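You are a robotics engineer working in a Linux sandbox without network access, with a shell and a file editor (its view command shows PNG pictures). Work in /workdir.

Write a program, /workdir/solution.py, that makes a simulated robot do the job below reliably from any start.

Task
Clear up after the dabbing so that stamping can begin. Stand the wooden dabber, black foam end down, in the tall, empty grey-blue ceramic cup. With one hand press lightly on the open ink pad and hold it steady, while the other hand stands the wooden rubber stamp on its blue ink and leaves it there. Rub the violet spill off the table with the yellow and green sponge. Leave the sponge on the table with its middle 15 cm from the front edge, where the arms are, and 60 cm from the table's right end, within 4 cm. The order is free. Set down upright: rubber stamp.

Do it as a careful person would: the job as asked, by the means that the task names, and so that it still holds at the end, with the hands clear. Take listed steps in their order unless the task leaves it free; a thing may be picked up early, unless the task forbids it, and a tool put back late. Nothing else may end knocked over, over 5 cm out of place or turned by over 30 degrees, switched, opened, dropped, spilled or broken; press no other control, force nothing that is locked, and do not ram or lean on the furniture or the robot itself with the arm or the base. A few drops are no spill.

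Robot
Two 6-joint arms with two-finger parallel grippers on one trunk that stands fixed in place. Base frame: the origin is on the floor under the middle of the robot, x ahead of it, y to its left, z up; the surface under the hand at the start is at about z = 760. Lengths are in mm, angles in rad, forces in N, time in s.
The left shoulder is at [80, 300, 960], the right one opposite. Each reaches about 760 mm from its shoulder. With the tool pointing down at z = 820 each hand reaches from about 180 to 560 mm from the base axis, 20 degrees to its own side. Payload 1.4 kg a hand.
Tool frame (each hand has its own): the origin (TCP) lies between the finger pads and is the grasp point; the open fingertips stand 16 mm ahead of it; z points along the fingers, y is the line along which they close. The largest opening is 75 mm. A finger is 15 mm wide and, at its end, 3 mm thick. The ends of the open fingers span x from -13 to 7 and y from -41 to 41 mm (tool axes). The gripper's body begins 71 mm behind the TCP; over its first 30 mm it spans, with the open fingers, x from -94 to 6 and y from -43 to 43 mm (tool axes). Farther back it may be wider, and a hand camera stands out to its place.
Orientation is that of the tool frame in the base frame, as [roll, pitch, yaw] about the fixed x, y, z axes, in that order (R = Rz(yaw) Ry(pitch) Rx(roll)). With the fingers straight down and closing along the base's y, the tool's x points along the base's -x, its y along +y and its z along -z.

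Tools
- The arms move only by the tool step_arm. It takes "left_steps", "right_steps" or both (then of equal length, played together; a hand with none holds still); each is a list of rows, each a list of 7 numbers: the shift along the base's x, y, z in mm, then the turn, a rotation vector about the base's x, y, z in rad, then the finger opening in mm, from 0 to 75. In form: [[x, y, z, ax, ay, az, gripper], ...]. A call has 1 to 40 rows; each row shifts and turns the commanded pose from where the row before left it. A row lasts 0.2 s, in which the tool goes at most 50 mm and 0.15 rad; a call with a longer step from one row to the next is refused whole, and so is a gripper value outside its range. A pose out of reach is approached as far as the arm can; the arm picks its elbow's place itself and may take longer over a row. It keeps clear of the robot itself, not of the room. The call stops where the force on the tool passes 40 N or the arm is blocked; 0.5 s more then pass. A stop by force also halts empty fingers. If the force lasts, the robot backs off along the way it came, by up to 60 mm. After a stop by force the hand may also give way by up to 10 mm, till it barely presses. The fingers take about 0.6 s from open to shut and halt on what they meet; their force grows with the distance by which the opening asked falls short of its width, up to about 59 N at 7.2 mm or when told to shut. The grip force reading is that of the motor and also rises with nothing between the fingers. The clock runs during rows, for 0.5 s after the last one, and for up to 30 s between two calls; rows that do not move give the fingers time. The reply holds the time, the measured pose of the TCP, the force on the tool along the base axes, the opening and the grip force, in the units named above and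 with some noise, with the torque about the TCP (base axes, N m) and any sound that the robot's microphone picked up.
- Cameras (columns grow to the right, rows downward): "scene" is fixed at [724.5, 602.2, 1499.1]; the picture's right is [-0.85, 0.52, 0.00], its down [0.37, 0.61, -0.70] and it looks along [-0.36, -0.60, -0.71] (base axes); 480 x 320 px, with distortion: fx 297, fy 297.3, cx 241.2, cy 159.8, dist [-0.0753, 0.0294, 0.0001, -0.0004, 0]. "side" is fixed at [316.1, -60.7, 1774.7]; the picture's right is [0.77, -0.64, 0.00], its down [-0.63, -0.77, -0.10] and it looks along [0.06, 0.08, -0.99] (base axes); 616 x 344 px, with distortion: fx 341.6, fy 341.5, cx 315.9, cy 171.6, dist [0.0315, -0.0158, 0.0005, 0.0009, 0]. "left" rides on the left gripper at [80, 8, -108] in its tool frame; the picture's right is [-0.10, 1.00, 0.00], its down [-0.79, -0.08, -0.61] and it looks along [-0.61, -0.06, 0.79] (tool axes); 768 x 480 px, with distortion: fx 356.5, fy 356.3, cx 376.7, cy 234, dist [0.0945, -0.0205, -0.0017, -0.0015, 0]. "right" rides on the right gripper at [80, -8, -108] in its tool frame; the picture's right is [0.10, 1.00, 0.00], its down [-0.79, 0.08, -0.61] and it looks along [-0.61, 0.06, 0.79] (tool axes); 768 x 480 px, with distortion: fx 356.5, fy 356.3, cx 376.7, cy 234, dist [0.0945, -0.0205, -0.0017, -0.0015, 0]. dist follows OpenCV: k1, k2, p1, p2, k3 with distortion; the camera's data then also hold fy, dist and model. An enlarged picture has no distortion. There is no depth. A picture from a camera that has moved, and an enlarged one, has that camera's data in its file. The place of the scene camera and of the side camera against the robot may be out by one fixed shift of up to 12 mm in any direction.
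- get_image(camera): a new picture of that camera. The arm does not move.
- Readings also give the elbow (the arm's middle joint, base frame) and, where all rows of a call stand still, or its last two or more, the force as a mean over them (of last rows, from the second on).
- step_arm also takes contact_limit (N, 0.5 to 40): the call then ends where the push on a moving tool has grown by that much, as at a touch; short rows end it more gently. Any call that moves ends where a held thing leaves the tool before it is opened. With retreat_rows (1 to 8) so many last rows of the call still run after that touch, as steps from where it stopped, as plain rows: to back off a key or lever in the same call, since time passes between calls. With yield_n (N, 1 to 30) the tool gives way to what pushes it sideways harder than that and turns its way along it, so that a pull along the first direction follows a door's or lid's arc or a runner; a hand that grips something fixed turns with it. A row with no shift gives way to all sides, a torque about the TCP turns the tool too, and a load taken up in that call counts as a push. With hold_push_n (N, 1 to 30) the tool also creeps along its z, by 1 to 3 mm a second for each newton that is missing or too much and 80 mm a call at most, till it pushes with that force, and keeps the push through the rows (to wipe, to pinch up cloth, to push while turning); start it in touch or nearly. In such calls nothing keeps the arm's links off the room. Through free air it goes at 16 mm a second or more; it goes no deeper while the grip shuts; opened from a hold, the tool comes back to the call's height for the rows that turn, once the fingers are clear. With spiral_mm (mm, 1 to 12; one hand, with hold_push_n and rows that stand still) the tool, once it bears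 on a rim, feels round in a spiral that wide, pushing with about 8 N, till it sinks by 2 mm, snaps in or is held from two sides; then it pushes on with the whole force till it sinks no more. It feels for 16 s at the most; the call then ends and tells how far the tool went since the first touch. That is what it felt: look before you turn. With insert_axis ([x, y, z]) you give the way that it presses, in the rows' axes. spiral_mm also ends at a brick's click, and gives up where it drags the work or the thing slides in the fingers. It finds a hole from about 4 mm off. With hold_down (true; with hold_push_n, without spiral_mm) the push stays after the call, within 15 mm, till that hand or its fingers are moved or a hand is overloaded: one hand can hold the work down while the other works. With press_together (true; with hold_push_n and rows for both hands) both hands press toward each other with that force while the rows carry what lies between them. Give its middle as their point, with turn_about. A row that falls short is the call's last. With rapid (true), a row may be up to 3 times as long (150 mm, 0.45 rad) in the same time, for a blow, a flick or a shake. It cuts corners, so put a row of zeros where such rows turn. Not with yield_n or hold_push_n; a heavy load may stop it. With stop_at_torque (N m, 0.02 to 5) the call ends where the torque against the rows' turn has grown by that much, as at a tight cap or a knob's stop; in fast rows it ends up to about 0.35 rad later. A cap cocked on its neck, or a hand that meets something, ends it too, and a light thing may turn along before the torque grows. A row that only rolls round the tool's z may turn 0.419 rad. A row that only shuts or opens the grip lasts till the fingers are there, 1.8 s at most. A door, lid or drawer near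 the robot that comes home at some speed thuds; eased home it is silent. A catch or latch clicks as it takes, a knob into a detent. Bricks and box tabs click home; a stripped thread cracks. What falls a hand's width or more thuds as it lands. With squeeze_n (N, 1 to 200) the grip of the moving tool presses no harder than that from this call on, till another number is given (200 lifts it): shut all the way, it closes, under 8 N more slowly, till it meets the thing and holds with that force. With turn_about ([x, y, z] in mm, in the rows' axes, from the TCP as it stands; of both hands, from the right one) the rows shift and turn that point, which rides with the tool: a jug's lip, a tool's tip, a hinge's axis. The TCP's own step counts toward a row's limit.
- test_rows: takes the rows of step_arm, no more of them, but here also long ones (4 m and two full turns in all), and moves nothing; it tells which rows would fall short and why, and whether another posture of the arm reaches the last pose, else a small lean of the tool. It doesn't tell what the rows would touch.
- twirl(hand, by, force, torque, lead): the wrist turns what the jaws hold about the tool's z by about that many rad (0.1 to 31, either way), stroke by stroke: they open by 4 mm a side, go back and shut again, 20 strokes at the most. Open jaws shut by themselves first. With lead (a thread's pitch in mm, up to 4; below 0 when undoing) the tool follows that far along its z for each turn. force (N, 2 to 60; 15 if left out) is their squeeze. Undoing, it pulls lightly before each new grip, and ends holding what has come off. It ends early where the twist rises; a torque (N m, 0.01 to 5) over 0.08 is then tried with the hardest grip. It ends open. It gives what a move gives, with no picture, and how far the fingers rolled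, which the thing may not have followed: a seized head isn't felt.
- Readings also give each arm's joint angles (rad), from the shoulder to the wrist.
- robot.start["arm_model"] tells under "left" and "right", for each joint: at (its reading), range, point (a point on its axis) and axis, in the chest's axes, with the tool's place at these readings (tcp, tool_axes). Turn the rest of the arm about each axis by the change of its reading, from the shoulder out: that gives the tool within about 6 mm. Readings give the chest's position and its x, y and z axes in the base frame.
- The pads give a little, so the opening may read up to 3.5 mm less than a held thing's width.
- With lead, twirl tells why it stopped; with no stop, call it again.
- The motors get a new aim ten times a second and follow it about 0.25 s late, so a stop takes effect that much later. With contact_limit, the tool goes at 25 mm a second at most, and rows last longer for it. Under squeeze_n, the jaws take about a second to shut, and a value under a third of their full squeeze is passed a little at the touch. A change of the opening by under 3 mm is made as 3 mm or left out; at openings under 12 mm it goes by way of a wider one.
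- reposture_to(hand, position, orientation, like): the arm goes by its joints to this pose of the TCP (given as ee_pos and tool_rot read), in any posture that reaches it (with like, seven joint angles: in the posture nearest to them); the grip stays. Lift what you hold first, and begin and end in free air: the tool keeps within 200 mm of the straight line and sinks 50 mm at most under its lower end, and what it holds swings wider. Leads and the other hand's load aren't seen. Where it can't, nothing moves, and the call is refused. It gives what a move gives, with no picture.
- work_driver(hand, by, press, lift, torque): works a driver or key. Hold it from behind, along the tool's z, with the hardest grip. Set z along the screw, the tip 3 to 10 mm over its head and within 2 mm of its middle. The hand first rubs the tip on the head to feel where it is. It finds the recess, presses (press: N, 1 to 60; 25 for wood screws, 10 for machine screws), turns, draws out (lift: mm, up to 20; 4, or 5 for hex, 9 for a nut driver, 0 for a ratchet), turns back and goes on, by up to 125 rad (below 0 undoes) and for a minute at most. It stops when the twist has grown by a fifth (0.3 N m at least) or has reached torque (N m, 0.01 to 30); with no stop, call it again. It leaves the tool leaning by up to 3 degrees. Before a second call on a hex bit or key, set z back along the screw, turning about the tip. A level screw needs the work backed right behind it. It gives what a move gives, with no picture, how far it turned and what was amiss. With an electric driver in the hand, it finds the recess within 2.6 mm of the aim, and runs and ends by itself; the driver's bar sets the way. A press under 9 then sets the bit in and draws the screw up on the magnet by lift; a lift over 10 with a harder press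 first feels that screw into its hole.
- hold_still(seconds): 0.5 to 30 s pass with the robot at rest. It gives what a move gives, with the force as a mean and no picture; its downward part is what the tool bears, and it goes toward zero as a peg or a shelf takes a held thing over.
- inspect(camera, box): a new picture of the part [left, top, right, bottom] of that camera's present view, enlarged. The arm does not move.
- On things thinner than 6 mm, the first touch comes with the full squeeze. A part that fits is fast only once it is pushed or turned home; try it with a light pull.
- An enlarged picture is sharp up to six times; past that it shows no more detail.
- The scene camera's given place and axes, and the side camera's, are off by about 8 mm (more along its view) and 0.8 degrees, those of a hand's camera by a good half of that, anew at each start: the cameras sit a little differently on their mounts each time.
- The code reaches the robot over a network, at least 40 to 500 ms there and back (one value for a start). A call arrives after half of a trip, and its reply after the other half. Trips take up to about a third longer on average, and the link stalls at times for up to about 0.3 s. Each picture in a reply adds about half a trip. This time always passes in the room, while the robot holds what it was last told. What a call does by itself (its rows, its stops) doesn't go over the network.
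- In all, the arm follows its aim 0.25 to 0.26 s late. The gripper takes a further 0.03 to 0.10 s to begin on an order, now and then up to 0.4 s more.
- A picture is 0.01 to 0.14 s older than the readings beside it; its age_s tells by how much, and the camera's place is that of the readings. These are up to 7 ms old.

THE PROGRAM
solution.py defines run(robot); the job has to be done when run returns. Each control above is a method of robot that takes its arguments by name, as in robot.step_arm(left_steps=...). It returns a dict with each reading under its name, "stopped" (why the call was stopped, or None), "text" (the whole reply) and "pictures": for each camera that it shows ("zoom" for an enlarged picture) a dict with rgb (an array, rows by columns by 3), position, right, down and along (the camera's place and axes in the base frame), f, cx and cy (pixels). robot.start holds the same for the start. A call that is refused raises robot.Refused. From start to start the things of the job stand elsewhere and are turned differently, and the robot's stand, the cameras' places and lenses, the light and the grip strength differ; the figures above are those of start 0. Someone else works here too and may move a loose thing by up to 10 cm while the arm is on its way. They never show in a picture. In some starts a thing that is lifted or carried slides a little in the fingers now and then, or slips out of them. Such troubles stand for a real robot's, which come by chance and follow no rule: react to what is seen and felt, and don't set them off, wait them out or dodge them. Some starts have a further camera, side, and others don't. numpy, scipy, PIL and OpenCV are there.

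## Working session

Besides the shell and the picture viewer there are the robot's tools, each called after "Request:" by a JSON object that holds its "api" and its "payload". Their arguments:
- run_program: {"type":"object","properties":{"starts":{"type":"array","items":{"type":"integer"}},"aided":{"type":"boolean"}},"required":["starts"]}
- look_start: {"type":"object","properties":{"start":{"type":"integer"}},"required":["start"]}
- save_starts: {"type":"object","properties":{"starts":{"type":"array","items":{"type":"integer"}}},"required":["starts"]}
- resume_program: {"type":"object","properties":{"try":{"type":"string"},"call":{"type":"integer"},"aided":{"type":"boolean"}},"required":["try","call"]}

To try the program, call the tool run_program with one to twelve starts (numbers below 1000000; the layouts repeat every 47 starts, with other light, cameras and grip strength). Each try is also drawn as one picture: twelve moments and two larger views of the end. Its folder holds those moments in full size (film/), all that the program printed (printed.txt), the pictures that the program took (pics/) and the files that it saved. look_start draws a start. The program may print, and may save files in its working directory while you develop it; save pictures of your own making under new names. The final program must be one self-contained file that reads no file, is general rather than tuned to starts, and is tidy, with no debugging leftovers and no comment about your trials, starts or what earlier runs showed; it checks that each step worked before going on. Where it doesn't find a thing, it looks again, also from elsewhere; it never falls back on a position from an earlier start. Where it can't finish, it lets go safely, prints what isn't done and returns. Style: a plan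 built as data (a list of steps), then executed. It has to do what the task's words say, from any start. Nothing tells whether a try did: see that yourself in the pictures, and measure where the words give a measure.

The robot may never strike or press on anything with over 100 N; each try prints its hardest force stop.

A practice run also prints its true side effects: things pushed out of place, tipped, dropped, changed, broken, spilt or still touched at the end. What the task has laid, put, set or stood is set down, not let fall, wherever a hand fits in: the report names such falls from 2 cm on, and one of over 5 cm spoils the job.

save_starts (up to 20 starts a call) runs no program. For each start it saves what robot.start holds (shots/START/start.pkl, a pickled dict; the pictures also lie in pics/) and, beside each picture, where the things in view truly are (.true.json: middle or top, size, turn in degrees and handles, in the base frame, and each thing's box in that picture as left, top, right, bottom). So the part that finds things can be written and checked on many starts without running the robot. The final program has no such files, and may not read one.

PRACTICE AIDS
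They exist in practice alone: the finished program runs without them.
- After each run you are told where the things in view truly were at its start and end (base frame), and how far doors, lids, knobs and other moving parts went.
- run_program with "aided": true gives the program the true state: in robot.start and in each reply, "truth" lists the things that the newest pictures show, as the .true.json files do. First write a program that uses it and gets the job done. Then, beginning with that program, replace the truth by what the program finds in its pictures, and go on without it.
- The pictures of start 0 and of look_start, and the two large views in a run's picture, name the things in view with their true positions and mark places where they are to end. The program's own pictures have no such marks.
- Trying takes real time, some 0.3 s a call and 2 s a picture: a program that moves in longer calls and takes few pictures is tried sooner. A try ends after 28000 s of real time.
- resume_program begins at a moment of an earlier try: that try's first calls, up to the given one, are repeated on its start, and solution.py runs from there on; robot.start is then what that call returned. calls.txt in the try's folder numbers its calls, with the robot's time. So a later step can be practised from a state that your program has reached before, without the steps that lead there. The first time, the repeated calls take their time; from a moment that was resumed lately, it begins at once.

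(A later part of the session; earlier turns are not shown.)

Request:
{"api": "run_program", "payload": {"starts": [3], "aided": true}}

```text
start 3: the program ran to its end; ended at 56 s after 44 calls; force stops 0; side effects: brush pot is still touched; foam dabber is still touched; picture: runs/010_start3/film.png
truly, at the start (base frame, mm): varnish dabber middle [424.0, 88.0, 810.0], turned -129.0 degrees; brush pot middle [658.0, -114.0, 807.0], turned -88.0 degrees; rubber stamp middle [494.0, 189.0, 799.0], turned 84.0 degrees; ink pad middle [652.0, 199.0, 768.0], turned -83.0 degrees; ink pad top [616.0, 195.0, 774.0], turned -83.0 degrees; sponge middle [439.0, -337.0, 776.0]; craft table top [788.0, -100.0, 760.0], turned -90.0 degrees; yellow wide brush middle [760.0, 359.0, 765.0], turned 3.0 degrees; old silver disc middle [740.0, 480.0, 761.0], turned -78.0 degrees; paint palette middle [794.0, -297.0, 765.0], turned -89.0 degrees; turntable plate middle [800.0, 230.0, 801.0], turned to -0.0 degrees (shut 0.0, open 360.0); paint rag middle [737.0, -516.0, 761.0], its own corners [[656.0, -449.0, 761.0], [675.0, -596.0, 763.0], [817.0, -581.0, 767.0], [804.0, -436.0, 762.0]], 100% lying open; painting turntable middle [800.0, 230.0, 776.0], turned -90.0 degrees
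truly, at the end (base frame, mm): varnish dabber middle [671.0, -120.0, 816.0], turned -131.0 degrees; brush pot middle [660.0, -114.0, 807.0], turned -88.0 degrees; rubber stamp middle [494.0, 189.0, 799.0], turned 84.0 degrees; ink pad middle [652.0, 199.0, 768.0], turned -83.0 degrees; ink pad top [616.0, 195.0, 774.0], turned -83.0 degrees; sponge middle [439.0, -337.0, 776.0]; craft table top [788.0, -100.0, 760.0], turned -90.0 degrees; half-painted disc middle [846.0, -119.0, 761.0], turned 12.0 degrees; brown flat brush bristles middle [845.0, -68.0, 766.0], turned to 0.2 degrees (shut 0.0, open 65.0); paint palette middle [794.0, -297.0, 765.0], turned -89.0 degrees; brown flat brush middle [890.0, -142.0, 765.0], turned 121.0 degrees; bouquet disc middle [890.0, 35.0, 761.0], turned -90.0 degrees; red liner brush middle [1000.0, -32.0, 763.0], turned 86.0 degrees; blue round brush middle [1005.0, -218.0, 764.0], turned -87.0 degrees; turntable plate middle [800.0, 230.0, 801.0], turned to -0.0 degrees (shut 0.0, open 360.0); painting turntable middle [800.0, 230.0, 776.0], turned -90.0 degrees
truly, parts that move: turntable plate turns from 0 (shut) to 360 (open) degrees: -0 at the start, -0 to -0 on the way, -0 at the end; brown flat brush bristles turns from 0 (shut) to 65 (open) degrees: 0.2 at the start, 0.2 to 0.2 on the way, 0.2 at the end
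stand the dabber in the cup: the right hand does not get to its place
```

```bash
cd /workdir/dev; wc -l *.py; cat p1_vision.py
```

```text
    29 colstat.py
    21 common.py
    45 devlog.py
     8 devsol.py
    54 dv.py
    53 kin.py
     7 looks.py
   364 old_p1.py
   376 p1_vision.py
   132 p2_arm.py
   119 p3_find.py
    48 p3b_table.py
   167 p4_rig.py
   187 p5_eyes.py
   204 p6_handle.py
   284 p7_job.py
    15 t1.py
    17 t10.py
    18 t11.py
    34 t12.py
    35 t13.py
    13 t14.py
    62 t2.py
     8 t3.py
    33 t4.py
    13 t5.py
    16 t6.py
    44 t7.py
    10 t8.py
    14 t9.py
  2430 total
import cv2
import numpy as np
from scipy.spatial.transform import Rotation, Slerp

TABLE_Z = 760.0
UP = np.array([0.0, 0.0, 1.0])
rad = np.radians
norm = np.linalg.norm


# ---------------------------------------------------------------- geometry

def spin(vector):
    return Rotation.from_rotvec(np.array(vector, float)).as_matrix()


def spin_between(a, b):
    return Rotation.from_matrix(b @ np.swapaxes(a, -1, -2)).as_rotvec()


def level(angle):
    return np.stack([np.cos(angle), np.sin(angle), np.zeros_like(angle)], -1)


def bearing(vector):
    return float(np.arctan2(vector[1], vector[0]))


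def wrap(angle, period=2 * np.pi):
    return (angle + period / 2) % period - period / 2


class Pose:
    """A place and a turn, or a whole row of them."""

    def __init__(self, at, turn=None):
        at, turn = np.asarray(at, float), np.eye(3) if turn is None else turn
        count = np.broadcast_shapes(at.shape[:-1], turn.shape[:-2])
        self.at = np.broadcast_to(at, count + (3,))
        self.turn = np.broadcast_to(turn, count + (3, 3))

    @staticmethod
    def row(poses):
        return Pose(np.concatenate([p.at.reshape(-1, 3) for p in poses]),
                    np.concatenate([p.turn.reshape(-1, 3, 3) for p in poses]))

    def __len__(self):
        return len(self.at)

    def __getitem__(self, index):
        return Pose(self.at[index], self.turn[index])

    def __call__(self, points):
        points = np.asarray(points, float)
        at = self.at if points.ndim == 1 else self.at[..., None, :]
        return points @ np.swapaxes(self.turn, -1, -2) + at

    def __mul__(self, other):
        return Pose((self.turn @ other.at[..., None])[..., 0] + self.at, self.turn @ other.turn)

    def inverse(self):
        back = np.swapaxes(self.turn, -1, -2)
        return Pose(-(back @ self.at[..., None])[..., 0], back)

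    def shifted(self, by):
        return Pose(self.at + by, self.turn)

    def swung(self, vector, pivot):
        turn = spin(vector)
        return Pose(turn @ (self.at - pivot) + pivot, turn @ self.turn)

    @property
    def yaw(self):
        return bearing(self.turn[:, 0])


def on_table(xy, yaw=0.0):
    return Pose([xy[0], xy[1], TABLE_Z], spin(UP * yaw))


# ---------------------------------------------------------------- shapes of the things

def turned(*profile):
    """Points on a solid of revolution, from (radius, height) pairs."""
    ring = np.linspace(0, 2 * np.pi, 32, endpoint=False)
    return np.array([[r * np.cos(a), r * np.sin(a), z] for r, z in profile for a in ring])


def slab(length, width, low, high, corner, offset=0.0):
    """Points on a box with rounded upright edges."""
    points = []
    for k, (sx, sy) in enumerate([(1, 1), (-1, 1), (-1, -1), (1, -1)]):
        middle = np.array([sx * (length / 2 - corner), sy * (width / 2 - corner) + offset, 0])
        for angle in np.linspace(k, k + 1, 5) * np.pi / 2:
            points += [middle + corner * level(angle) + z * UP for z in (low, high)]
    return np.array(points)


# Each thing is a list of convex parts with a colour; later parts cover earlier ones.
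SHAPES = {
    "dabber": [("dark", turned((12.5, 0), (12.5, 20.5))),
               ("wood", turned((12.2, 20.5), (12.2, 24.5), (4.2, 28))),
               ("wood", turned((4.2, 28), (4.2, 100)))],
    "stamp": [("wood", np.vstack([slab(62, 32, 6, 16, 2), slab(59, 29, 4, 18, 1)])),
              ("wood", turned((8.5, 18), (7, 36))),
              ("wood", turned((7, 36), (15, 56), (15.7, 62), (14.5, 70), (7, 78)))],
    "cup": [("slate", turned((33, 0), (35, 95))),
            ("hollow", turned((30.5, 95)))],
    "pad": [("case", slab(110, 70, 0, 8, 3, 37)),
            ("case", slab(110, 72, 0, 16, 3, -36)),
            ("ink", slab(98, 60, 14, 14, 2, -36))],
    "sponge": [("foam", slab(93.5, 63, 0, 32, 8)),
               ("green", slab(93.5, 63, 25, 32, 8))],
}

INK = np.array([0.0, -36.0, 14.0])
CUP_FLOOR, CUP_RIM = 6.0, 95.0

# Colours against white: middle and half range of the hue in degrees, full strength, highest saturation.
HUES = {"wood": (-55, 14, 0.19, 3), "slate": (140, 22, 0.08, 0.34), "ink": (122, 18, 0.22, 3),
        "green": (-146, 25, 0.15, 3), "foam": (-115, 50, 0.15, 3), "violet": (50, 28, 0.12, 3)}


# ---------------------------------------------------------------- pictures

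def ramp(value, low, high):
    return np.clip((value - low) / (high - low), 0, 1)


def white_of(rgb):
    """The colour of the white surfaces that fill most of a whole picture."""
    pixels = cv2.resize(rgb, None, fx=0.25, fy=0.25, interpolation=cv2.INTER_AREA)
    pixels = pixels.reshape(-1, 3).astype(np.float32)
    pixels = pixels[pixels.max(1) < 252]
    light = pixels.mean(1)
    return np.median(pixels[light >= np.percentile(light, 60)], 0)


class View:
    """A picture with its camera, and maps of how much each pixel is of each colour."""

    def __init__(self, camera, picture, white=None):
        self.camera, self.rgb = camera, picture["rgb"]
        self.size = np.array(self.rgb.shape[1::-1])
        self.eye = Pose(picture["position"], np.column_stack([picture[k] for k in ("right", "down", "along")]))
        self.given, self.pivot = self.eye, self.eye.at
        self.focal = np.array([picture["f"], picture.get("fy", picture["f"])])
        self.centre = np.array([picture["cx"], picture["cy"]])
        self.dist = np.array(picture.get("dist", np.zeros(5)), float)
        self.white = white_of(self.rgb) if white is None else white
        self.open = np.ones(self.rgb.shape[:2], np.float32)
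        smooth = cv2.GaussianBlur(self.rgb.astype(np.float32), (0, 0), 0.8)
        self.tone = np.log((smooth + 6) / (self.white + 6)).astype(np.float32)
        red, green, blue = np.moveaxis(self.tone, 2, 0)
        self.hue = np.degrees(np.arctan2(blue - green, red - green))
        self.chroma = np.hypot(red - green, blue - green)
        self.light = np.exp(self.tone.mean(2))
        self.maps = {}

    def colour(self, name):
        if name not in self.maps:
            if name == "dark":
                value = ramp(self.light, 0.66, 0.42) * ramp(self.chroma, 0.24, 0.14)
            elif name == "case":
                value = np.maximum(ramp(self.light, 0.72, 0.45), self.colour("ink"))
            elif name == "hollow":
                value = ramp(self.light, 0.75, 0.3) * ramp(self.chroma, 0.5, 0.38)
            else:
                middle, spread, strength, most = HUES[name]
                value = (ramp(np.abs(wrap(self.hue - middle, 360)), spread + 6, spread - 2)
                         * ramp(self.chroma * self.light, 0.2 * strength, strength)
                         * ramp(self.chroma, 1.25 * most, most))
            self.maps[name] = value.astype(np.float32)
        return self.maps[name]

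    def project(self, points):
        local = (np.asarray(points, float) - self.eye.at) @ self.eye.turn
        flat = np.clip(local[..., :2] / np.maximum(local[..., 2:], 5.0), -1.6, 1.6)
        x, y = flat[..., 0], flat[..., 1]
        k1, k2, p1, p2, k3 = self.dist
        r2 = x * x + y * y
        gain = 1 + r2 * (k1 + r2 * (k2 + r2 * k3))
        bent = np.stack([x * gain + 2 * p1 * x * y + p2 * (r2 + 2 * x * x),
                         y * gain + p1 * (r2 + 2 * y * y) + 2 * p2 * x * y], -1)
        return bent * self.focal + self.centre

    def rays(self, pixels):
        flat = ((np.asarray(pixels, float) - self.centre) / self.focal).reshape(-1, 1, 2)
        flat = cv2.undistortPoints(flat, np.eye(3), self.dist).reshape(-1, 2)
        rays = np.column_stack([flat, np.ones(len(flat))]) @ self.eye.turn.T
        return rays / norm(rays, axis=1, keepdims=True)

    def ground(self, pixels, height=0.0):
        """Where the pixels' rays meet a level plane above the table."""
        rays = self.rays(pixels)
        return self.eye.at + rays * (TABLE_Z + height - self.eye.at[2]) / np.minimum(rays[:, 2:], -0.02)

    def sample(self, image, pixels):
        pixels = np.asarray(pixels, np.float32)
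        rows = pixels.reshape(len(pixels), -1, 2)
        values = cv2.remap(image, rows[..., 0], rows[..., 1], cv2.INTER_LINEAR)
        return values.reshape(pixels.shape[:-1] + image.shape[2:])

    def scale(self, point):
        """Pixels to a millimetre at a point."""
        return self.focal[0] / max((point - self.eye.at) @ self.eye.turn[:, 2], 30.0)


# ---------------------------------------------------------------- fitting a shape to a picture

def outline(view, parts, pose, spacing):
    """Points along the visible outline of each part: (colour, own points, outward normals)."""
    pixels = [view.project(pose(points)).astype(np.float32) for _, points in parts]
    hulls = [cv2.convexHull(p, returnPoints=False).ravel() for p in pixels]
    result = []
    for i, (colour, points) in enumerate(parts):
        ring = np.append(hulls[i], hulls[i][0])
        steps = np.diff(pixels[i][ring], axis=0)
        lengths = norm(steps, axis=1) + 1e-6
        ends = np.cumsum(lengths)
        marks = np.arange(spacing / 2, ends[-1], max(spacing, ends[-1] / 150))
        k = np.searchsorted(ends, marks)
        share = ((ends[k] - marks) / lengths[k])[:, None]
        own = points[ring[k]] * share + points[ring[k + 1]] * (1 - share)
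        normals = np.column_stack([steps[k, 1], -steps[k, 0]]) / lengths[k, None]
        edge = view.project(pose(own))
        keep = np.ones(len(own), bool)
        for j, (other, _) in enumerate(parts):
            if j > i or (j < i and other == colour):
                hull = pixels[j][hulls[j]]
                probes = edge + normals * (1 if other == colour else -2)
                keep &= np.array([cv2.pointPolygonTest(hull, tuple(p), True) < -0.5 for p in probes], bool)
        if keep.any():
            result.append((colour, own[keep], normals[keep]))
    return result


def find_edges(view, colour, pixels, normals, reach):
    """For each outline point, how far along its normal the colour ends, and how clearly."""
    side = 3
    offsets = np.arange(-reach - side, reach + side + 1)
    lines = pixels[:, None] + offsets[:, None] * normals[:, None]
    values = view.sample(view.colour(colour), lines)
    shown = view.sample(view.open, lines)
    kernel = np.array([[1.0] * side + [0.0] + [-1.0] * side], np.float32) / side
    steps = cv2.filter2D(values, -1, kernel)[:, side:-side]
    steps *= cv2.erode(shown, np.ones((1, 2 * side + 1), np.uint8))[:, side:-side] > 0.99
    offsets = offsets[side:-side]
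    best = np.argmax(steps * (1 - 0.4 * np.abs(offsets) / reach), axis=1)
    clear = steps[np.arange(len(best)), best]
    near = offsets[best][:, None] + np.arange(-3.0, 3.01, 0.5)
    tones = np.exp(view.sample(view.tone, pixels[:, None] + near[..., None] * normals[:, None]))
    change = tones[:, -1] - tones[:, 0]
    slope = np.maximum(np.einsum("ijk,ik->ij", np.diff(tones, axis=1), change), 0) ** 2 + 1e-12
    exact = (slope * (near[:, 1:] - 0.25)).sum(1) / slope.sum(1)
    return exact, ramp(clear, 0.15, 0.5)


def middle_of(parts):
    points = np.vstack([points for _, points in parts])
    return (points.min(0) + points.max(0)) / 2


def fit_outline(view, parts, pose, covariance, start=np.zeros(3), reaches=(14, 10, 6, 4, 3, 3)):
    """The shift and the turn about its middle that lay a shape's outline on the edges seen.

    Takes the covariance of these six numbers; gives them, their new covariance and the fitted pose.
    """
    middle = pose(middle_of(parts))
    root = np.linalg.cholesky(covariance)
    numbers = np.linalg.solve(root, np.append(start, np.zeros(3)))
    weighted = np.zeros((1, 6))

    def placed(values):
        change = root @ values
        return pose.swung(change[3:], middle).shifted(change[:3])

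    for reach in reaches:
        found = []
        for colour, own, normals in outline(view, parts, placed(numbers), 3.0):
            pixels = view.project(placed(numbers)(own))
            shift, clear = find_edges(view, colour, pixels, normals, reach)
            found.append((own, normals, pixels + shift[:, None] * normals, clear))
        if not found:
            break
        own, normals, edges, clear = (np.concatenate(x) for x in zip(*found))
        trust = clear * min(1.0, 40 / max(clear.sum(), 1))

        def errors(values):
            return ((view.project(placed(values)(own)) - edges) * normals).sum(1)

        for _ in range(2):
            now = errors(numbers)
            weight = np.sqrt(trust / (1 + (now / (0.3 * reach)) ** 2)) / (0.25 * reach)
            weighted = 100 * weight[:, None] * np.column_stack([errors(numbers + n) - now for n in np.eye(6) / 100])
            numbers = numbers - np.linalg.solve(weighted.T @ weighted + np.eye(6), weighted.T @ (weight * now) + numbers)
    return root @ numbers, root @ np.linalg.solve(weighted.T @ weighted + np.eye(6), root.T), placed(numbers)


def agreement(view, parts, pose):
    """How well the picture shows a shape at a pose (0 to 1), and how much of it is in view."""
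    gap = np.clip(2.5 * view.scale(pose.at), 1.0, 3.0)
    scores, shown = {}, {}
    for colour, own, normals in outline(view, parts, pose, 2.0):
        pairs = view.project(pose(own))[:, None] + np.array([-gap, gap + 0.5])[:, None] * normals[:, None]
        inside, outside = view.sample(view.colour(colour), pairs).T
        seen = view.sample(view.open, pairs).min(1) > 0.99
        scores.setdefault(colour, []).extend(ramp(inside - outside, 0.05, 0.45)[seen])
        shown.setdefault(colour, []).extend(seen)
    means = [np.mean(scores[colour]) for colour in scores if np.mean(shown[colour]) > 0.3]
    if not means:
        return 0.0, 0.0
    return float(0.5 * np.mean(means) + 0.5 * np.min(means)), float(np.concatenate(list(shown.values())).mean())


def slide_shape(view, parts, pose, span):
    """Slides a shape over the picture by up to span pixels; gives the best overlap and its pose."""
    pixels = [view.project(pose(points)) for _, points in parts]
    every = np.vstack(pixels)
    shrink = max(1.0, np.ptp(every, axis=0).max() / 44)
    corner = every.min(0) - 4 * shrink
    size = np.ceil(np.ptp(every, axis=0) / shrink).astype(int) + 9
    margin = int(np.ceil(span / shrink))
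    warp = np.array([[shrink, 0, corner[0] - margin * shrink], [0, shrink, corner[1] - margin * shrink]])
    total = 0.0
    colours = list(dict.fromkeys(colour for colour, _ in parts))
    for colour in colours:
        mask = np.zeros(size[::-1], np.uint8)
        for (other, _), p in zip(parts, pixels):
            if other == colour or (colour, other) == ("dark", "wood"):
                hull = cv2.convexHull(np.round((p - corner) / shrink * 16).astype(np.int32))
                cv2.fillConvexPoly(mask, hull, 255 * (other == colour), cv2.LINE_8, 4)
        inner = (mask > 0).astype(np.float32)
        ring = cv2.dilate(inner, np.ones((7, 7), np.uint8)) - inner
        window = cv2.warpAffine(view.colour(colour) * view.open, warp, tuple(size + 2 * margin),
                                flags=cv2.INTER_LINEAR | cv2.WARP_INVERSE_MAP)
        kernel = inner / max(inner.sum(), 1) - 0.8 * ring / max(ring.sum(), 1)
        total = total + cv2.matchTemplate(window, kernel, cv2.TM_CCORR) / len(colours)
    _, best, _, place = cv2.minMaxLoc(total)
    middle = pose(middle_of(parts))
    old = view.project(middle)
    rays = view.rays([old, old + (np.array(place) - margin) * shrink])
    return best, pose.shifted((rays[1] - rays[0]) * norm(middle - view.eye.at))


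# ---------------------------------------------------------------- the fingers in a hand's picture

# Sections of a finger along the tool's z: (z, far side in x, thickness).
FINGER = [(15.5, -5, 2.5), (5, -14.5, 4.0), (-14, -27.5, 7.7), (-35, -41, 17.3), (-52, -52, 22.3)]


def finger_parts(opening):
    parts = []
    for sign in (-1, 1):
        sections = [[[7, sign * opening / 2, z], [7, sign * (opening / 2 + thick), z],
                     [far, sign * opening / 2, z]] for z, far, thick in FINGER]
        parts += [("dark", np.array(a + b, float)) for a, b in zip(sections, sections[1:])]
    return parts


def hide(view, parts, pose, border=3):
    """Marks what a shape covers as not seen."""
    for _, points in parts:
        hull = cv2.convexHull(np.round(view.project(pose(points))).astype(np.int32))
        cv2.fillConvexPoly(view.open, hull, 0.0)
        cv2.polylines(view.open, [hull], True, 0.0, 2 * border)


def measure_mount(view, tool, opening):
    """Where a hand's camera sits on the tool, judged from the fingers if they are clear."""
    parts = finger_parts(opening)
    view.open[int(0.7 * view.size[1]):] = 0
    change, _, pose = fit_outline(view, parts, tool, np.diag([12.0] * 3 + [0.003] * 3) ** 2,
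                                  reaches=(30, 20, 12, 8, 5, 3, 3))
    clear = agreement(view, parts, pose)[0] > 0.5 and norm(change) < 24
    return (pose if clear else tool).inverse() * view.eye
```

```bash
cd /workdir/dev; cat p2_arm.py p3_find.py
```

```text
from p1_vision import *


# ---------------------------------------------------------------- the arms' kinematics

SIDE = {"left": 1.0, "right": -1.0}
OTHER = {"left": "right", "right": "left"}
UPPER_ARM, FOREARM, WRIST, HAND, TCP_OFFSET, ELBOW_OFFSET = 263.95, 252.2, 74.1, 166.1, 44.2, 0.2403
# Usable ranges of base yaw, shoulder, elbow, wrist pitch, wrist yaw and roll.
JOINT_LOW = np.array([-2.3, -1.2, 0.48, -1.5, -1.35, -2.02])
JOINT_HIGH = np.array([2.3, 2.0, 2.90, 1.5, 1.35, 2.02])


def aimed(heading, tilt, roll=0.0):
    """Tool turns whose z leans by tilt from straight down toward heading, then rolled about z."""
    angles = np.stack(np.broadcast_arrays(heading, np.pi - np.asarray(tilt), roll), -1)
    return Rotation.from_euler("ZYZ", angles).as_matrix()


def arm_base(hand):
    return np.array([60.0, 300.0 * SIDE[hand], 960.0])


def joints_for(hand, tools):
    """Joint angles, elbow up, for a row of tool poses; a pose too far away gets a straight elbow."""
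    x, z = tools.turn[:, :, 0], tools.turn[:, :, 2]
    wrist = tools.at - HAND * z - TCP_OFFSET * x - arm_base(hand)
    yaw = np.arctan2(wrist[:, 1], wrist[:, 0])
    across = level(yaw + np.pi / 2)
    pitch = np.arctan2((z * level(yaw)).sum(1), z[:, 2]) % (2 * np.pi)
    out = norm(wrist[:, :2], axis=1) - 20 - WRIST * np.sin(pitch)
    rise = wrist[:, 2] - WRIST * np.cos(pitch)
    bend = np.arccos(np.clip((out ** 2 + rise ** 2 - UPPER_ARM ** 2 - FOREARM ** 2)
                             / (2 * UPPER_ARM * FOREARM), -1, 1))
    shoulder = np.arctan2(out, rise) - np.arctan2(FOREARM * np.sin(bend), UPPER_ARM + FOREARM * np.cos(bend))
    elbow = bend + ELBOW_OFFSET
    unrolled = np.cos(pitch)[:, None] * level(yaw) - np.sin(pitch)[:, None] * UP
    roll = np.arctan2((x * np.cross(z, unrolled)).sum(1), (x * unrolled).sum(1))
    sideways = np.arcsin(np.clip((z * across).sum(1), -1, 1))
    return np.column_stack([yaw, shoulder, elbow, pitch - shoulder - elbow, sideways, roll])


def links_for(hand, joints):
    """The tool poses, and the shoulder, elbow, wrist and wrist motor, for a row of joint angles."""
    yaw, shoulder, elbow, wrist, sideways, roll = joints.T
    ahead = level(yaw)

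    def along(angle):
        return np.sin(angle)[:, None] * ahead + np.cos(angle)[:, None] * UP

    pitch = shoulder + elbow + wrist
    points = [arm_base(hand) + 20 * ahead]
    points.append(points[-1] + UPPER_ARM * along(shoulder))
    points.append(points[-1] + FOREARM * along(shoulder + elbow - ELBOW_OFFSET))
    centre = points[-1] + WRIST * along(pitch)
    unrolled = along(pitch + np.pi / 2)
    points.append(centre - 55 * unrolled)
    z = np.cos(sideways)[:, None] * along(pitch) + np.sin(sideways)[:, None] * level(yaw + np.pi / 2)
    x = np.cos(roll)[:, None] * unrolled + np.sin(roll)[:, None] * np.cross(z, unrolled)
    return Pose(centre + HAND * z + TCP_OFFSET * x, np.stack([x, np.cross(z, x), z], -1)), points


def joint_slack(joints):
    return np.minimum(joints - JOINT_LOW, JOINT_HIGH - joints).min(1)


# ---------------------------------------------------------------- keeping clear

def gripper_balls(opening):
    """Balls (x, y, z, radius in the tool frame) that fill the gripper; the fingertips come first."""
    sections = [(13.5, (4.5, -3), 1.2, 2.5), (3, (3.5, -5, -13), 2, 3.5), (-12, (2, -12, -26), 4, 5),
                (-28, (-2, -20, -42), 7, 9), (-46, (-6, -30, -55, -78), 11, 13),
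                (-62, (-8, -32, -56, -80), 13, 14)]
    balls = [(x, sign * (opening / 2 + out), z, radius)
             for z, xs, out, radius in sections for x in xs for sign in (-1, 1)]
    balls += [(x, y, -74, 17) for x in (-10, -44, -78) for y in (-27, 0, 27)]
    balls += [(-44, 0, z, 33) for z in (-105, -135, -170)] + [(-80, 0, -98, 20)]
    balls += [(x, 0, -116, 8) for x in (5, 25, 45, 62)] + [(85, 0, -114, 22)]
    return np.array(balls, float)


TIP_BALLS, FINGER_BALLS = 10, 22


def arm_balls(hand, joints, tools, opening):
    """The middles and radii of balls that fill an arm, for a row of joint angles and tool poses."""
    shoulder, elbow, wrist, motor = links_for(hand, joints)[1]
    own = gripper_balls(opening)
    links = [motor, wrist, elbow, (shoulder + elbow) / 2] + [wrist + (elbow - wrist) * s for s in (0.25, 0.5, 0.75)]
    return (np.concatenate([tools(own[:, :3]), np.stack(links, 1)], 1),
            np.append(own[:, 3], [42, 48, 50, 45, 45, 45, 45]))


def solids_of(parts):
    """Each part as a box with rounded upright edges: (middle, half sizes, corner radius)."""
    solids = []
    for _, points in parts:
        middle, half = (points.max(0) + points.min(0)) / 2, np.ptp(points, axis=0) / 2
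        spare = norm(half[:2]) - norm((points - middle)[:, :2], axis=1).max()
        solids.append((middle, half, min(spare / (np.sqrt(2) - 1), half[:2].min())))
    return solids


SOLIDS = {name: solids_of(parts) for name, parts in SHAPES.items()}
SOLIDS["clutter"] = [(np.array([560.0, -800.0, 130.0]), np.array([320.0, 320.0, 130.0]), 0.0)]
SOLIDS["stand"] = [(np.array([0.0, 0.0, 440.0]), np.array([110.0, 390.0, 440.0]), 0.0),
                   (np.array([0.0, 0.0, 1300.0]), np.array([45.0, 45.0, 450.0]), 45.0)]


def distance_to(name, pose, points):
    """How far points lie from a thing."""
    local = (points - pose.at) @ pose.turn
    nearest = np.inf
    for middle, half, corner in SOLIDS[name]:
        off = np.abs(local - middle) - half
        flat = off[..., :2] + corner
        side = norm(np.maximum(flat, 0), axis=-1) + np.minimum(flat.max(-1), 0) - corner
        tall = off[..., 2]
        nearest = np.minimum(nearest, np.hypot(np.maximum(side, 0), np.maximum(tall, 0))
                             + np.minimum(np.maximum(side, tall), 0))
    return nearest


def shape_points(name, count=60):
    points = np.vstack([points for _, points in SHAPES[name]])
    return points[np.linspace(0, len(points) - 1, count).astype(int)]


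def ball_gap(middles, radii, others):
    """The gap between each set of balls in a row and one other set."""
    square = ((middles ** 2).sum(-1)[..., None] + (others[0] ** 2).sum(-1) - 2 * middles @ others[0].T)
    return (np.sqrt(np.maximum(square, 0)) - others[1] - radii[:, None]).min((1, 2))
from p2_arm import *


# ---------------------------------------------------------------- finding things in a picture

def resting(name, turn):
    """The pose of a thing that lies on a level plane through the origin, turned so."""
    points = np.vstack([points for _, points in SHAPES[name]]) @ turn.T
    return Pose(-np.append((points.min(0) + points.max(0))[:2] / 2, points[:, 2].min()), turn)


# The ways in which each thing can rest, upright first, each with the turn after which it looks the same.
RESTS = {
    "dabber": [(Pose(np.zeros(3)), 0), (resting("dabber", spin([0, rad(96), 0])), 2 * np.pi)],
    "stamp": [(Pose(np.zeros(3)), np.pi), (resting("stamp", spin([rad(90), 0, 0])), 2 * np.pi),
              (resting("stamp", spin([0, rad(109), 0])), 2 * np.pi)],
    "cup": [(Pose(np.zeros(3)), 0)],
    "pad": [(Pose(np.zeros(3)), 2 * np.pi)],
    "sponge": [(Pose(np.zeros(3)), np.pi), (resting("sponge", spin([np.pi, 0, 0])), np.pi),
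               (resting("sponge", spin([np.pi / 2, 0, 0])), 2 * np.pi)],
}
MIDDLE = {name: middle_of(parts) for name, parts in SHAPES.items()}


def candidates(view, name, around, radius, rests, count):
    """The likeliest places of a thing on the table near a point: (overlap, pose)."""
    step = max(35.0, 0.13 * norm(view.eye.at - around))
    reach = np.arange(-(radius // step), radius // step + 1) * step
    seeds = np.array([around + [x, y, 0] for x in reach for y in reach if np.hypot(x, y) <= radius])
    pixels = view.project(seeds + 30 * UP)
    found = []
    for seed in seeds[((pixels > -25) & (pixels < view.size + 25)).all(1)]:
        for rest, period in rests:
            for yaw in np.arange(0, period + 0.01, rad(24)):
                score, pose = slide_shape(view, SHAPES[name], on_table(seed, yaw) * rest, 0.8 * step * view.scale(seed))
                middle = view.ground(view.project(pose(MIDDLE[name])), rest(MIDDLE[name])[2])[0]
                found.append((score, pose.shifted(middle - pose(MIDDLE[name])), middle))
    best = []
    for score, pose, middle in sorted(found, key=lambda item: -item[0]):
        if len(best) < count and all(norm(middle - other(MIDDLE[name])) > 30 or pose.turn[2] @ other.turn[2] < 0.9
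                                     for _, other in best):
            best.append((score, pose))
    return best


class Belief:
    """Where the things stand and how far each camera is off, with their joint covariance: a Kalman filter."""

    HAND_ERROR = np.array([3.5] * 3 + [0.04] * 3)
    FIXED_ERROR = np.array([11.0] * 3 + [0.014] * 3)

    def __init__(self):
        cameras = dict(left=self.HAND_ERROR, right=self.HAND_ERROR, scene=self.FIXED_ERROR, side=self.FIXED_ERROR)
        sizes = {**cameras, **dict.fromkeys(SHAPES, np.ones(3))}
        ends = np.cumsum([len(size) for size in sizes.values()])
        self.slot = {name: np.arange(end - len(sizes[name]), end) for name, end in zip(sizes, ends)}
        self.covariance = np.diag(np.concatenate(list(sizes.values())) ** 2)
        self.error = {camera: np.zeros(6) for camera in cameras}
        self.things, self.lost = {}, set(SHAPES)

    def middle(self, name):
        return self.things[name](MIDDLE[name])

    def doubt(self, name):
        return np.sqrt(self.covariance.diagonal()[self.slot[name][:2]].sum())

    def corrected(self, camera, given, pivot):
        return given.swung(self.error[camera][3:], pivot).shifted(self.error[camera][:3])

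    def loosen(self, name, keep, size):
        """Keeps only a share of what is known about a camera or thing whose errors have that size."""
        slot = self.slot[name]
        self.covariance[slot] *= keep[:, None]
        self.covariance[:, slot] *= keep
        self.covariance[slot, slot] += (1 - keep ** 2) * size ** 2

    def moved(self, hand, amount):
        """A hand's errors change with its posture."""
        keep = np.repeat([0.6, 0.93], 3) ** amount
        self.loosen(hand, keep, self.HAND_ERROR)
        self.error[hand] = self.error[hand] * keep

    def put(self, name, pose, doubt):
        self.things[name] = pose
        self.loosen(name, np.zeros(3), np.array([doubt, doubt, min(doubt / 60, 0.3)]))

    def lose(self, name, pose):
        """A thing has fallen from that pose, to somewhere below it."""
        self.put(name, on_table(pose(MIDDLE[name])), 80)
        self.lost.add(name)

    def sight(self, view, name):
        """Looks for a thing where it is expected; if it is there, takes that in and tells how well it was seen."""
        parts, pose, middle = SHAPES[name], self.things[name], self.middle(name)
        view.eye = self.corrected(view.camera, view.given, view.pivot)
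        effect = np.zeros((6, len(self.covariance)))
        effect[:, self.slot[name]] = np.eye(6)[:, [0, 1, 5]]
        effect[:, self.slot[view.camera]] = -np.eye(6)
        effect[:3, self.slot[view.camera][3:]] = np.cross(np.eye(3), middle - view.pivot)
        along = np.append(middle - view.eye.at, np.zeros(3)) * 0.015
        inexact = np.diag([0.8] * 3 + [0.06 if name == "cup" else 0.02] * 3) ** 2 + np.outer(along, along)
        expected = effect @ self.covariance @ effect.T + inexact
        span = 2 * np.sqrt(expected.diagonal()[:3].sum()) * view.scale(middle)
        start = slide_shape(view, parts, pose, span)[1].at - pose.at
        change, left, fitted = fit_outline(view, parts, pose, expected, start)
        score, shown = agreement(view, parts, fitted)
        self.last = (name, score, shown, change @ np.linalg.solve(expected, change), change, fitted)
        if score < (0.45 if name == "cup" else 0.55) or shown < 0.3 or change @ np.linalg.solve(expected, change) > 30:
            return 0.0
        gain = np.linalg.solve(expected, effect @ self.covariance).T
        self.covariance = self.covariance - gain @ (expected - left) @ gain.T
        change = gain @ change
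        self.error = {camera: error + change[self.slot[camera]] for camera, error in self.error.items()}
        for other, pose in self.things.items():
            x, y, yaw = change[self.slot[other]]
            self.things[other] = pose.swung(UP * yaw, self.middle(other)).shifted([x, y, 0])
        view.eye = self.corrected(view.camera, view.given, view.pivot)
        self.lost.discard(name)
        return score * shown
```

```bash
cd /workdir/dev; cat p3b_table.py p4_rig.py
```

```text
from p3_find import *


# ---------------------------------------------------------------- the table and the spill

def patch(frame, xs, ys):
    """A grid of points on the table, along the axes of a pose."""
    x, y = np.meshgrid(xs, ys, indexing="ij")
    return frame(np.stack([x, y, np.zeros(x.shape)], -1))


def overhead(view, image, points):
    """What a view's image holds at points on the table, and which of them it shows."""
    pixels = view.project(points)
    ahead = (points - view.eye.at) @ view.eye.turn[:, 2] > 0.45 * norm(points - view.eye.at, axis=-1)
    return view.sample(image, pixels), ahead & (view.sample(view.open, pixels) > 0.99)


def find_edge(views, frame, across, along, turns):
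    """Finds where the light table top gives way to the darker floor.

    Tries lines near the frame's y axis, with the table toward its x. Gives the length of edge seen
    and a frame on the best line.
    """
    best = (0.0, frame)
    step = across[1] - across[0]
    for turn in turns:
        tried = frame.swung(UP * turn, frame.at)
        points, length = patch(tried, across, along), 0.0
        for view in views:
            light, seen = overhead(view, view.light, points)
            inner, outer = np.minimum(light[4:-2], light[6:]), np.maximum(light[2:-4], light[:-6])
            clear = ramp(inner, 0.72, 0.88) * ramp(light[4:-2] - light[2:-4], 0.02, 0.09) * ramp(inner - outer, 0.0, 0.07)
            clear *= 0.4 + 0.6 * ramp(outer, 0.4, 0.6)
            length = length + (clear * (seen[6:] & seen[:-6])).sum(1) * (along[1] - along[0])
        length = np.convolve(length, [0.3, 0.4, 0.3], "same")
        if length.max() > best[0]:
            best = (length.max(), tried * Pose([across[3] + step * np.argmax(length), 0, 0]))
    return best


def find_spill(view, area):
    """The points of a grid on the table that lie in its largest violet blot."""
    violet, seen = overhead(view, view.colour("violet"), area)
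    marked = ((violet > 0.45) & seen).astype(np.uint8)
    count, labels = cv2.connectedComponents(cv2.dilate(marked, np.ones((5, 5), np.uint8)))
    blots = [area[(labels == k) & (marked > 0)] for k in range(1, count)]
    return max(blots, key=len, default=np.zeros((0, 3)))
from p3b_table import *


# ---------------------------------------------------------------- moving the arms

class Setback(Exception):
    """A move or a check did not go as planned."""


class Arms:
    """The two arms: where they truly are, what they can reach without touching anything, and their moves."""

    def __init__(self, robot, belief):
        self.robot, self.belief, self.readings = robot, belief, robot.start
        self.opening = dict.fromkeys(SIDE, 75.0)
        self.held = {}
        self.fixtures = {"stand": Pose(np.zeros(3))}

    def width(self, hand):
        return float(self.readings[hand + "_grip_width"])

    def reading(self, hand):
        return Pose(self.readings[hand + "_ee_pos"],
                    Rotation.from_euler("xyz", self.readings[hand + "_tool_rot"]).as_matrix())

    def as_true(self, hand, tools):
        error = self.belief.error[hand]
        return Pose(tools.at + error[:3], spin(error[3:]) @ tools.turn)

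    def as_read(self, hand, tools):
        error = self.belief.error[hand]
        return Pose(tools.at - error[:3], spin(-error[3:]) @ tools.turn)

    def tool(self, hand):
        return self.as_true(hand, self.reading(hand))

    def joints(self, hand, tools):
        return joints_for(hand, self.as_read(hand, tools))

    def balls(self, hand, tools=None, opening=None):
        """Balls that fill an arm as it stands, or in all of some poses."""
        tools = Pose.row([self.tool(hand)]) if tools is None else tools
        middles, radii = arm_balls(hand, self.joints(hand, tools), tools,
                                   self.width(hand) if opening is None else opening)
        return middles.reshape(-1, 3), np.tile(radii, len(tools))

    def standing(self, but=()):
        carried = [name for name, _ in self.held.values()]
        return {name: pose for name, pose in self.belief.things.items() if name not in (*but, *carried)}

    def clearance(self, hand, joints, tools, opening, touching=(), other=None):
        """How near an arm and its load come to anything but the things that fingers and load are to touch."""
        middles, radii = arm_balls(hand, joints, tools, opening)
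        gaps = [(middles[:, TIP_BALLS:, 2] - radii[TIP_BALLS:]).min(1) - TABLE_Z + 12,
                ball_gap(middles, radii, other or self.balls(OTHER[hand])) - 5]
        gaps += [(distance_to(name, pose, middles[:, :-5]) - radii[:-5]).min(1) for name, pose in self.fixtures.items()]
        body = slice(FINGER_BALLS, len(radii))
        if hand in self.held:
            name, grip = self.held[hand]
            load = tools(grip(shape_points(name)))
            middles, radii = np.concatenate([middles, load], 1), np.append(radii, np.zeros(load.shape[1]))
        for name, pose in self.standing().items():
            part = body if name in touching else slice(None)
            gap = (distance_to(name, pose, middles[:, part]) - radii[part]).min(1) + 8 * (name in touching)
            gaps.append(gap * 30 / (30 + max(self.belief.doubt(name) - 5, 0)))
        return np.min(gaps, 0)

    def ease(self, hand, tools, opening, touching=(), other=None):
        """For each tool pose: 1 if it is well in reach and clear of everything, down to 0 if it won't do."""
        joints = self.joints(hand, tools)
        ease = ramp(joint_slack(joints), 0.0, 0.25) ** 0.7
        for part in np.array_split(np.flatnonzero(ease), 1 + np.count_nonzero(ease) // 400):
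            if len(part):
                gap = self.clearance(hand, joints[part], tools[part], opening, touching, other)
                ease[part] = np.minimum(ease[part], ramp(gap, 3, 35))
        return ease

    def holds(self, hand):
        return self.width(hand) > 2.5 and self.readings[hand + "_grip_force"] > 2.0

    def send(self, hand, rows, **options):
        """Plays rows of shifts and turns; tells whether they ran through."""
        rows = [[*map(float, row), float(self.opening[hand])] for row in rows]
        for first in range(0, len(rows), 40):
            self.readings = self.robot.step_arm(**{hand + "_steps": rows[first:first + 40]}, **options)
            stopped = self.readings["stopped"]
            if stopped and hand in self.held:
                self.readings = self.robot.hold_still(seconds=1.0)
            if hand in self.held and not self.holds(hand):
                name, grip = self.held.pop(hand)
                self.belief.lose(name, self.tool(hand) * grip)
                raise Setback(f"the {name} slipped out of the fingers")
            if stopped and "held thing left" not in stopped:
                raise Setback(f"the {hand} arm was stopped: {stopped}")
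            if stopped:
                return False
        return True

    def rows(self, hand, path, pace):
        """Rows that follow a row of poses at so many millimetres each."""
        path = self.as_read(hand, path)
        effort = np.maximum(norm(np.diff(path.at, axis=0), axis=1),
                            300 * norm(spin_between(path.turn[:-1], path.turn[1:]), axis=1))
        marks = np.append(0, np.cumsum(effort / pace + 1e-6))
        times = np.linspace(0, marks[-1], int(np.ceil(marks[-1])) + 1)
        places = np.column_stack([np.interp(times, marks, axis) for axis in path.at.T])
        turns = Slerp(marks, Rotation.from_matrix(path.turn))(times).as_matrix()
        return np.hstack([np.diff(places, axis=0), spin_between(turns[:-1], turns[1:])])

    def follow(self, hand, path, pace, **options):
        """Goes along a row of poses, and takes it up again after a false alarm of a lost load."""
        for _ in range(6):
            tool = self.tool(hand)
            if self.send(hand, self.rows(hand, Pose.row([tool, path]), pace), **options):
                return
            path = path[min(np.argmin(norm(path.at - self.tool(hand).at, axis=1)) + 1, len(path) - 1):]

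    def arrive(self, hand, goal, within=2.0, pace=15):
        """Goes straight to a pose, and makes up for what the soft joints leave undone."""
        for _ in range(5):
            tool = self.tool(hand)
            if norm(goal.at - tool.at) < within and norm(spin_between(tool.turn, goal.turn)) < 0.015 * within:
                return
            self.follow(hand, Pose.row([goal]), pace)
        if norm(goal.at - self.tool(hand).at) > within + 8:
            raise Setback(f"the {hand} hand does not get to its place")

    def route(self, hand, goal):
        """A way through the air: straight in the joints, with the arm raised at either end as far as needed."""
        ends = self.joints(hand, Pose.row([self.tool(hand), goal]))
        raises = [np.array([0, -up - back, 1.3 * back, up - 0.3 * back, 0, 0])
                  for up, back in [(0, 0), (0.1, 0), (0.22, 0), (0.4, 0), (0.15, 0.4), (0.4, 0.5)]]
        shares = np.linspace(0, 1, 37)
        best = (np.inf, None, None)
        for first in raises:
            for last in raises:
                vias = np.clip(ends + [first, last], JOINT_LOW, JOINT_HIGH)
                joints = np.column_stack([np.interp(shares, [0, 0.2, 0.8, 1], angles)
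                                          for angles in np.array([ends[0], *vias, ends[1]]).T])
                tools = self.as_true(hand, links_for(hand, joints)[0])
                run = np.append(0, np.cumsum(norm(np.diff(tools.at, axis=0), axis=1)))
                flat = np.append(0, np.cumsum(norm(np.diff(tools.at[:, :2], axis=0), axis=1)))
                gap = self.clearance(hand, joints, tools, max(self.width(hand), self.opening[hand]))
                high = tools(gripper_balls(0)[:, :3])[..., 2].min(1) - TABLE_Z
                want_gap = np.minimum(gap[0] + 0.3 * run, gap[-1] + 0.3 * (run[-1] - run)).clip(None, 40)
                want_high = np.minimum(high[0] + 0.8 * flat, high[-1] + 0.8 * (flat[-1] - flat)).clip(None, 125)
                cost = run[-1] + 40 * (want_gap - gap).max() + 8 * (want_high - high).max()
                if cost < best[0]:
                    best = (cost, tools, gap.min() - min(gap[0], gap[-1], 8))
        if best[2] < -4:
            raise Setback(f"no clear way for the {hand} arm")
        return best[1][1:]

    def travel(self, hand, goal, within=12.0):
        self.follow(hand, self.route(hand, goal), 24 if hand in self.held else 34)
        self.arrive(hand, goal, within)

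    def park(self, hand):
        rest = Pose([260, 330 * SIDE[hand], 970], aimed(0, 0))
        if norm(self.tool(hand).at - rest.at) > 30:
            self.travel(hand, rest, 25)

    def grip(self, hand, opening, rows=3, **options):
        """Moves the fingers evenly to an opening."""
        steps = [[0.0] * 6 + [float(width)] for width in np.linspace(self.width(hand), opening, rows + 1)[1:].clip(0, 75)]
        self.readings = self.robot.step_arm(**{hand + "_steps": steps}, **options)
        self.opening[hand] = opening
```

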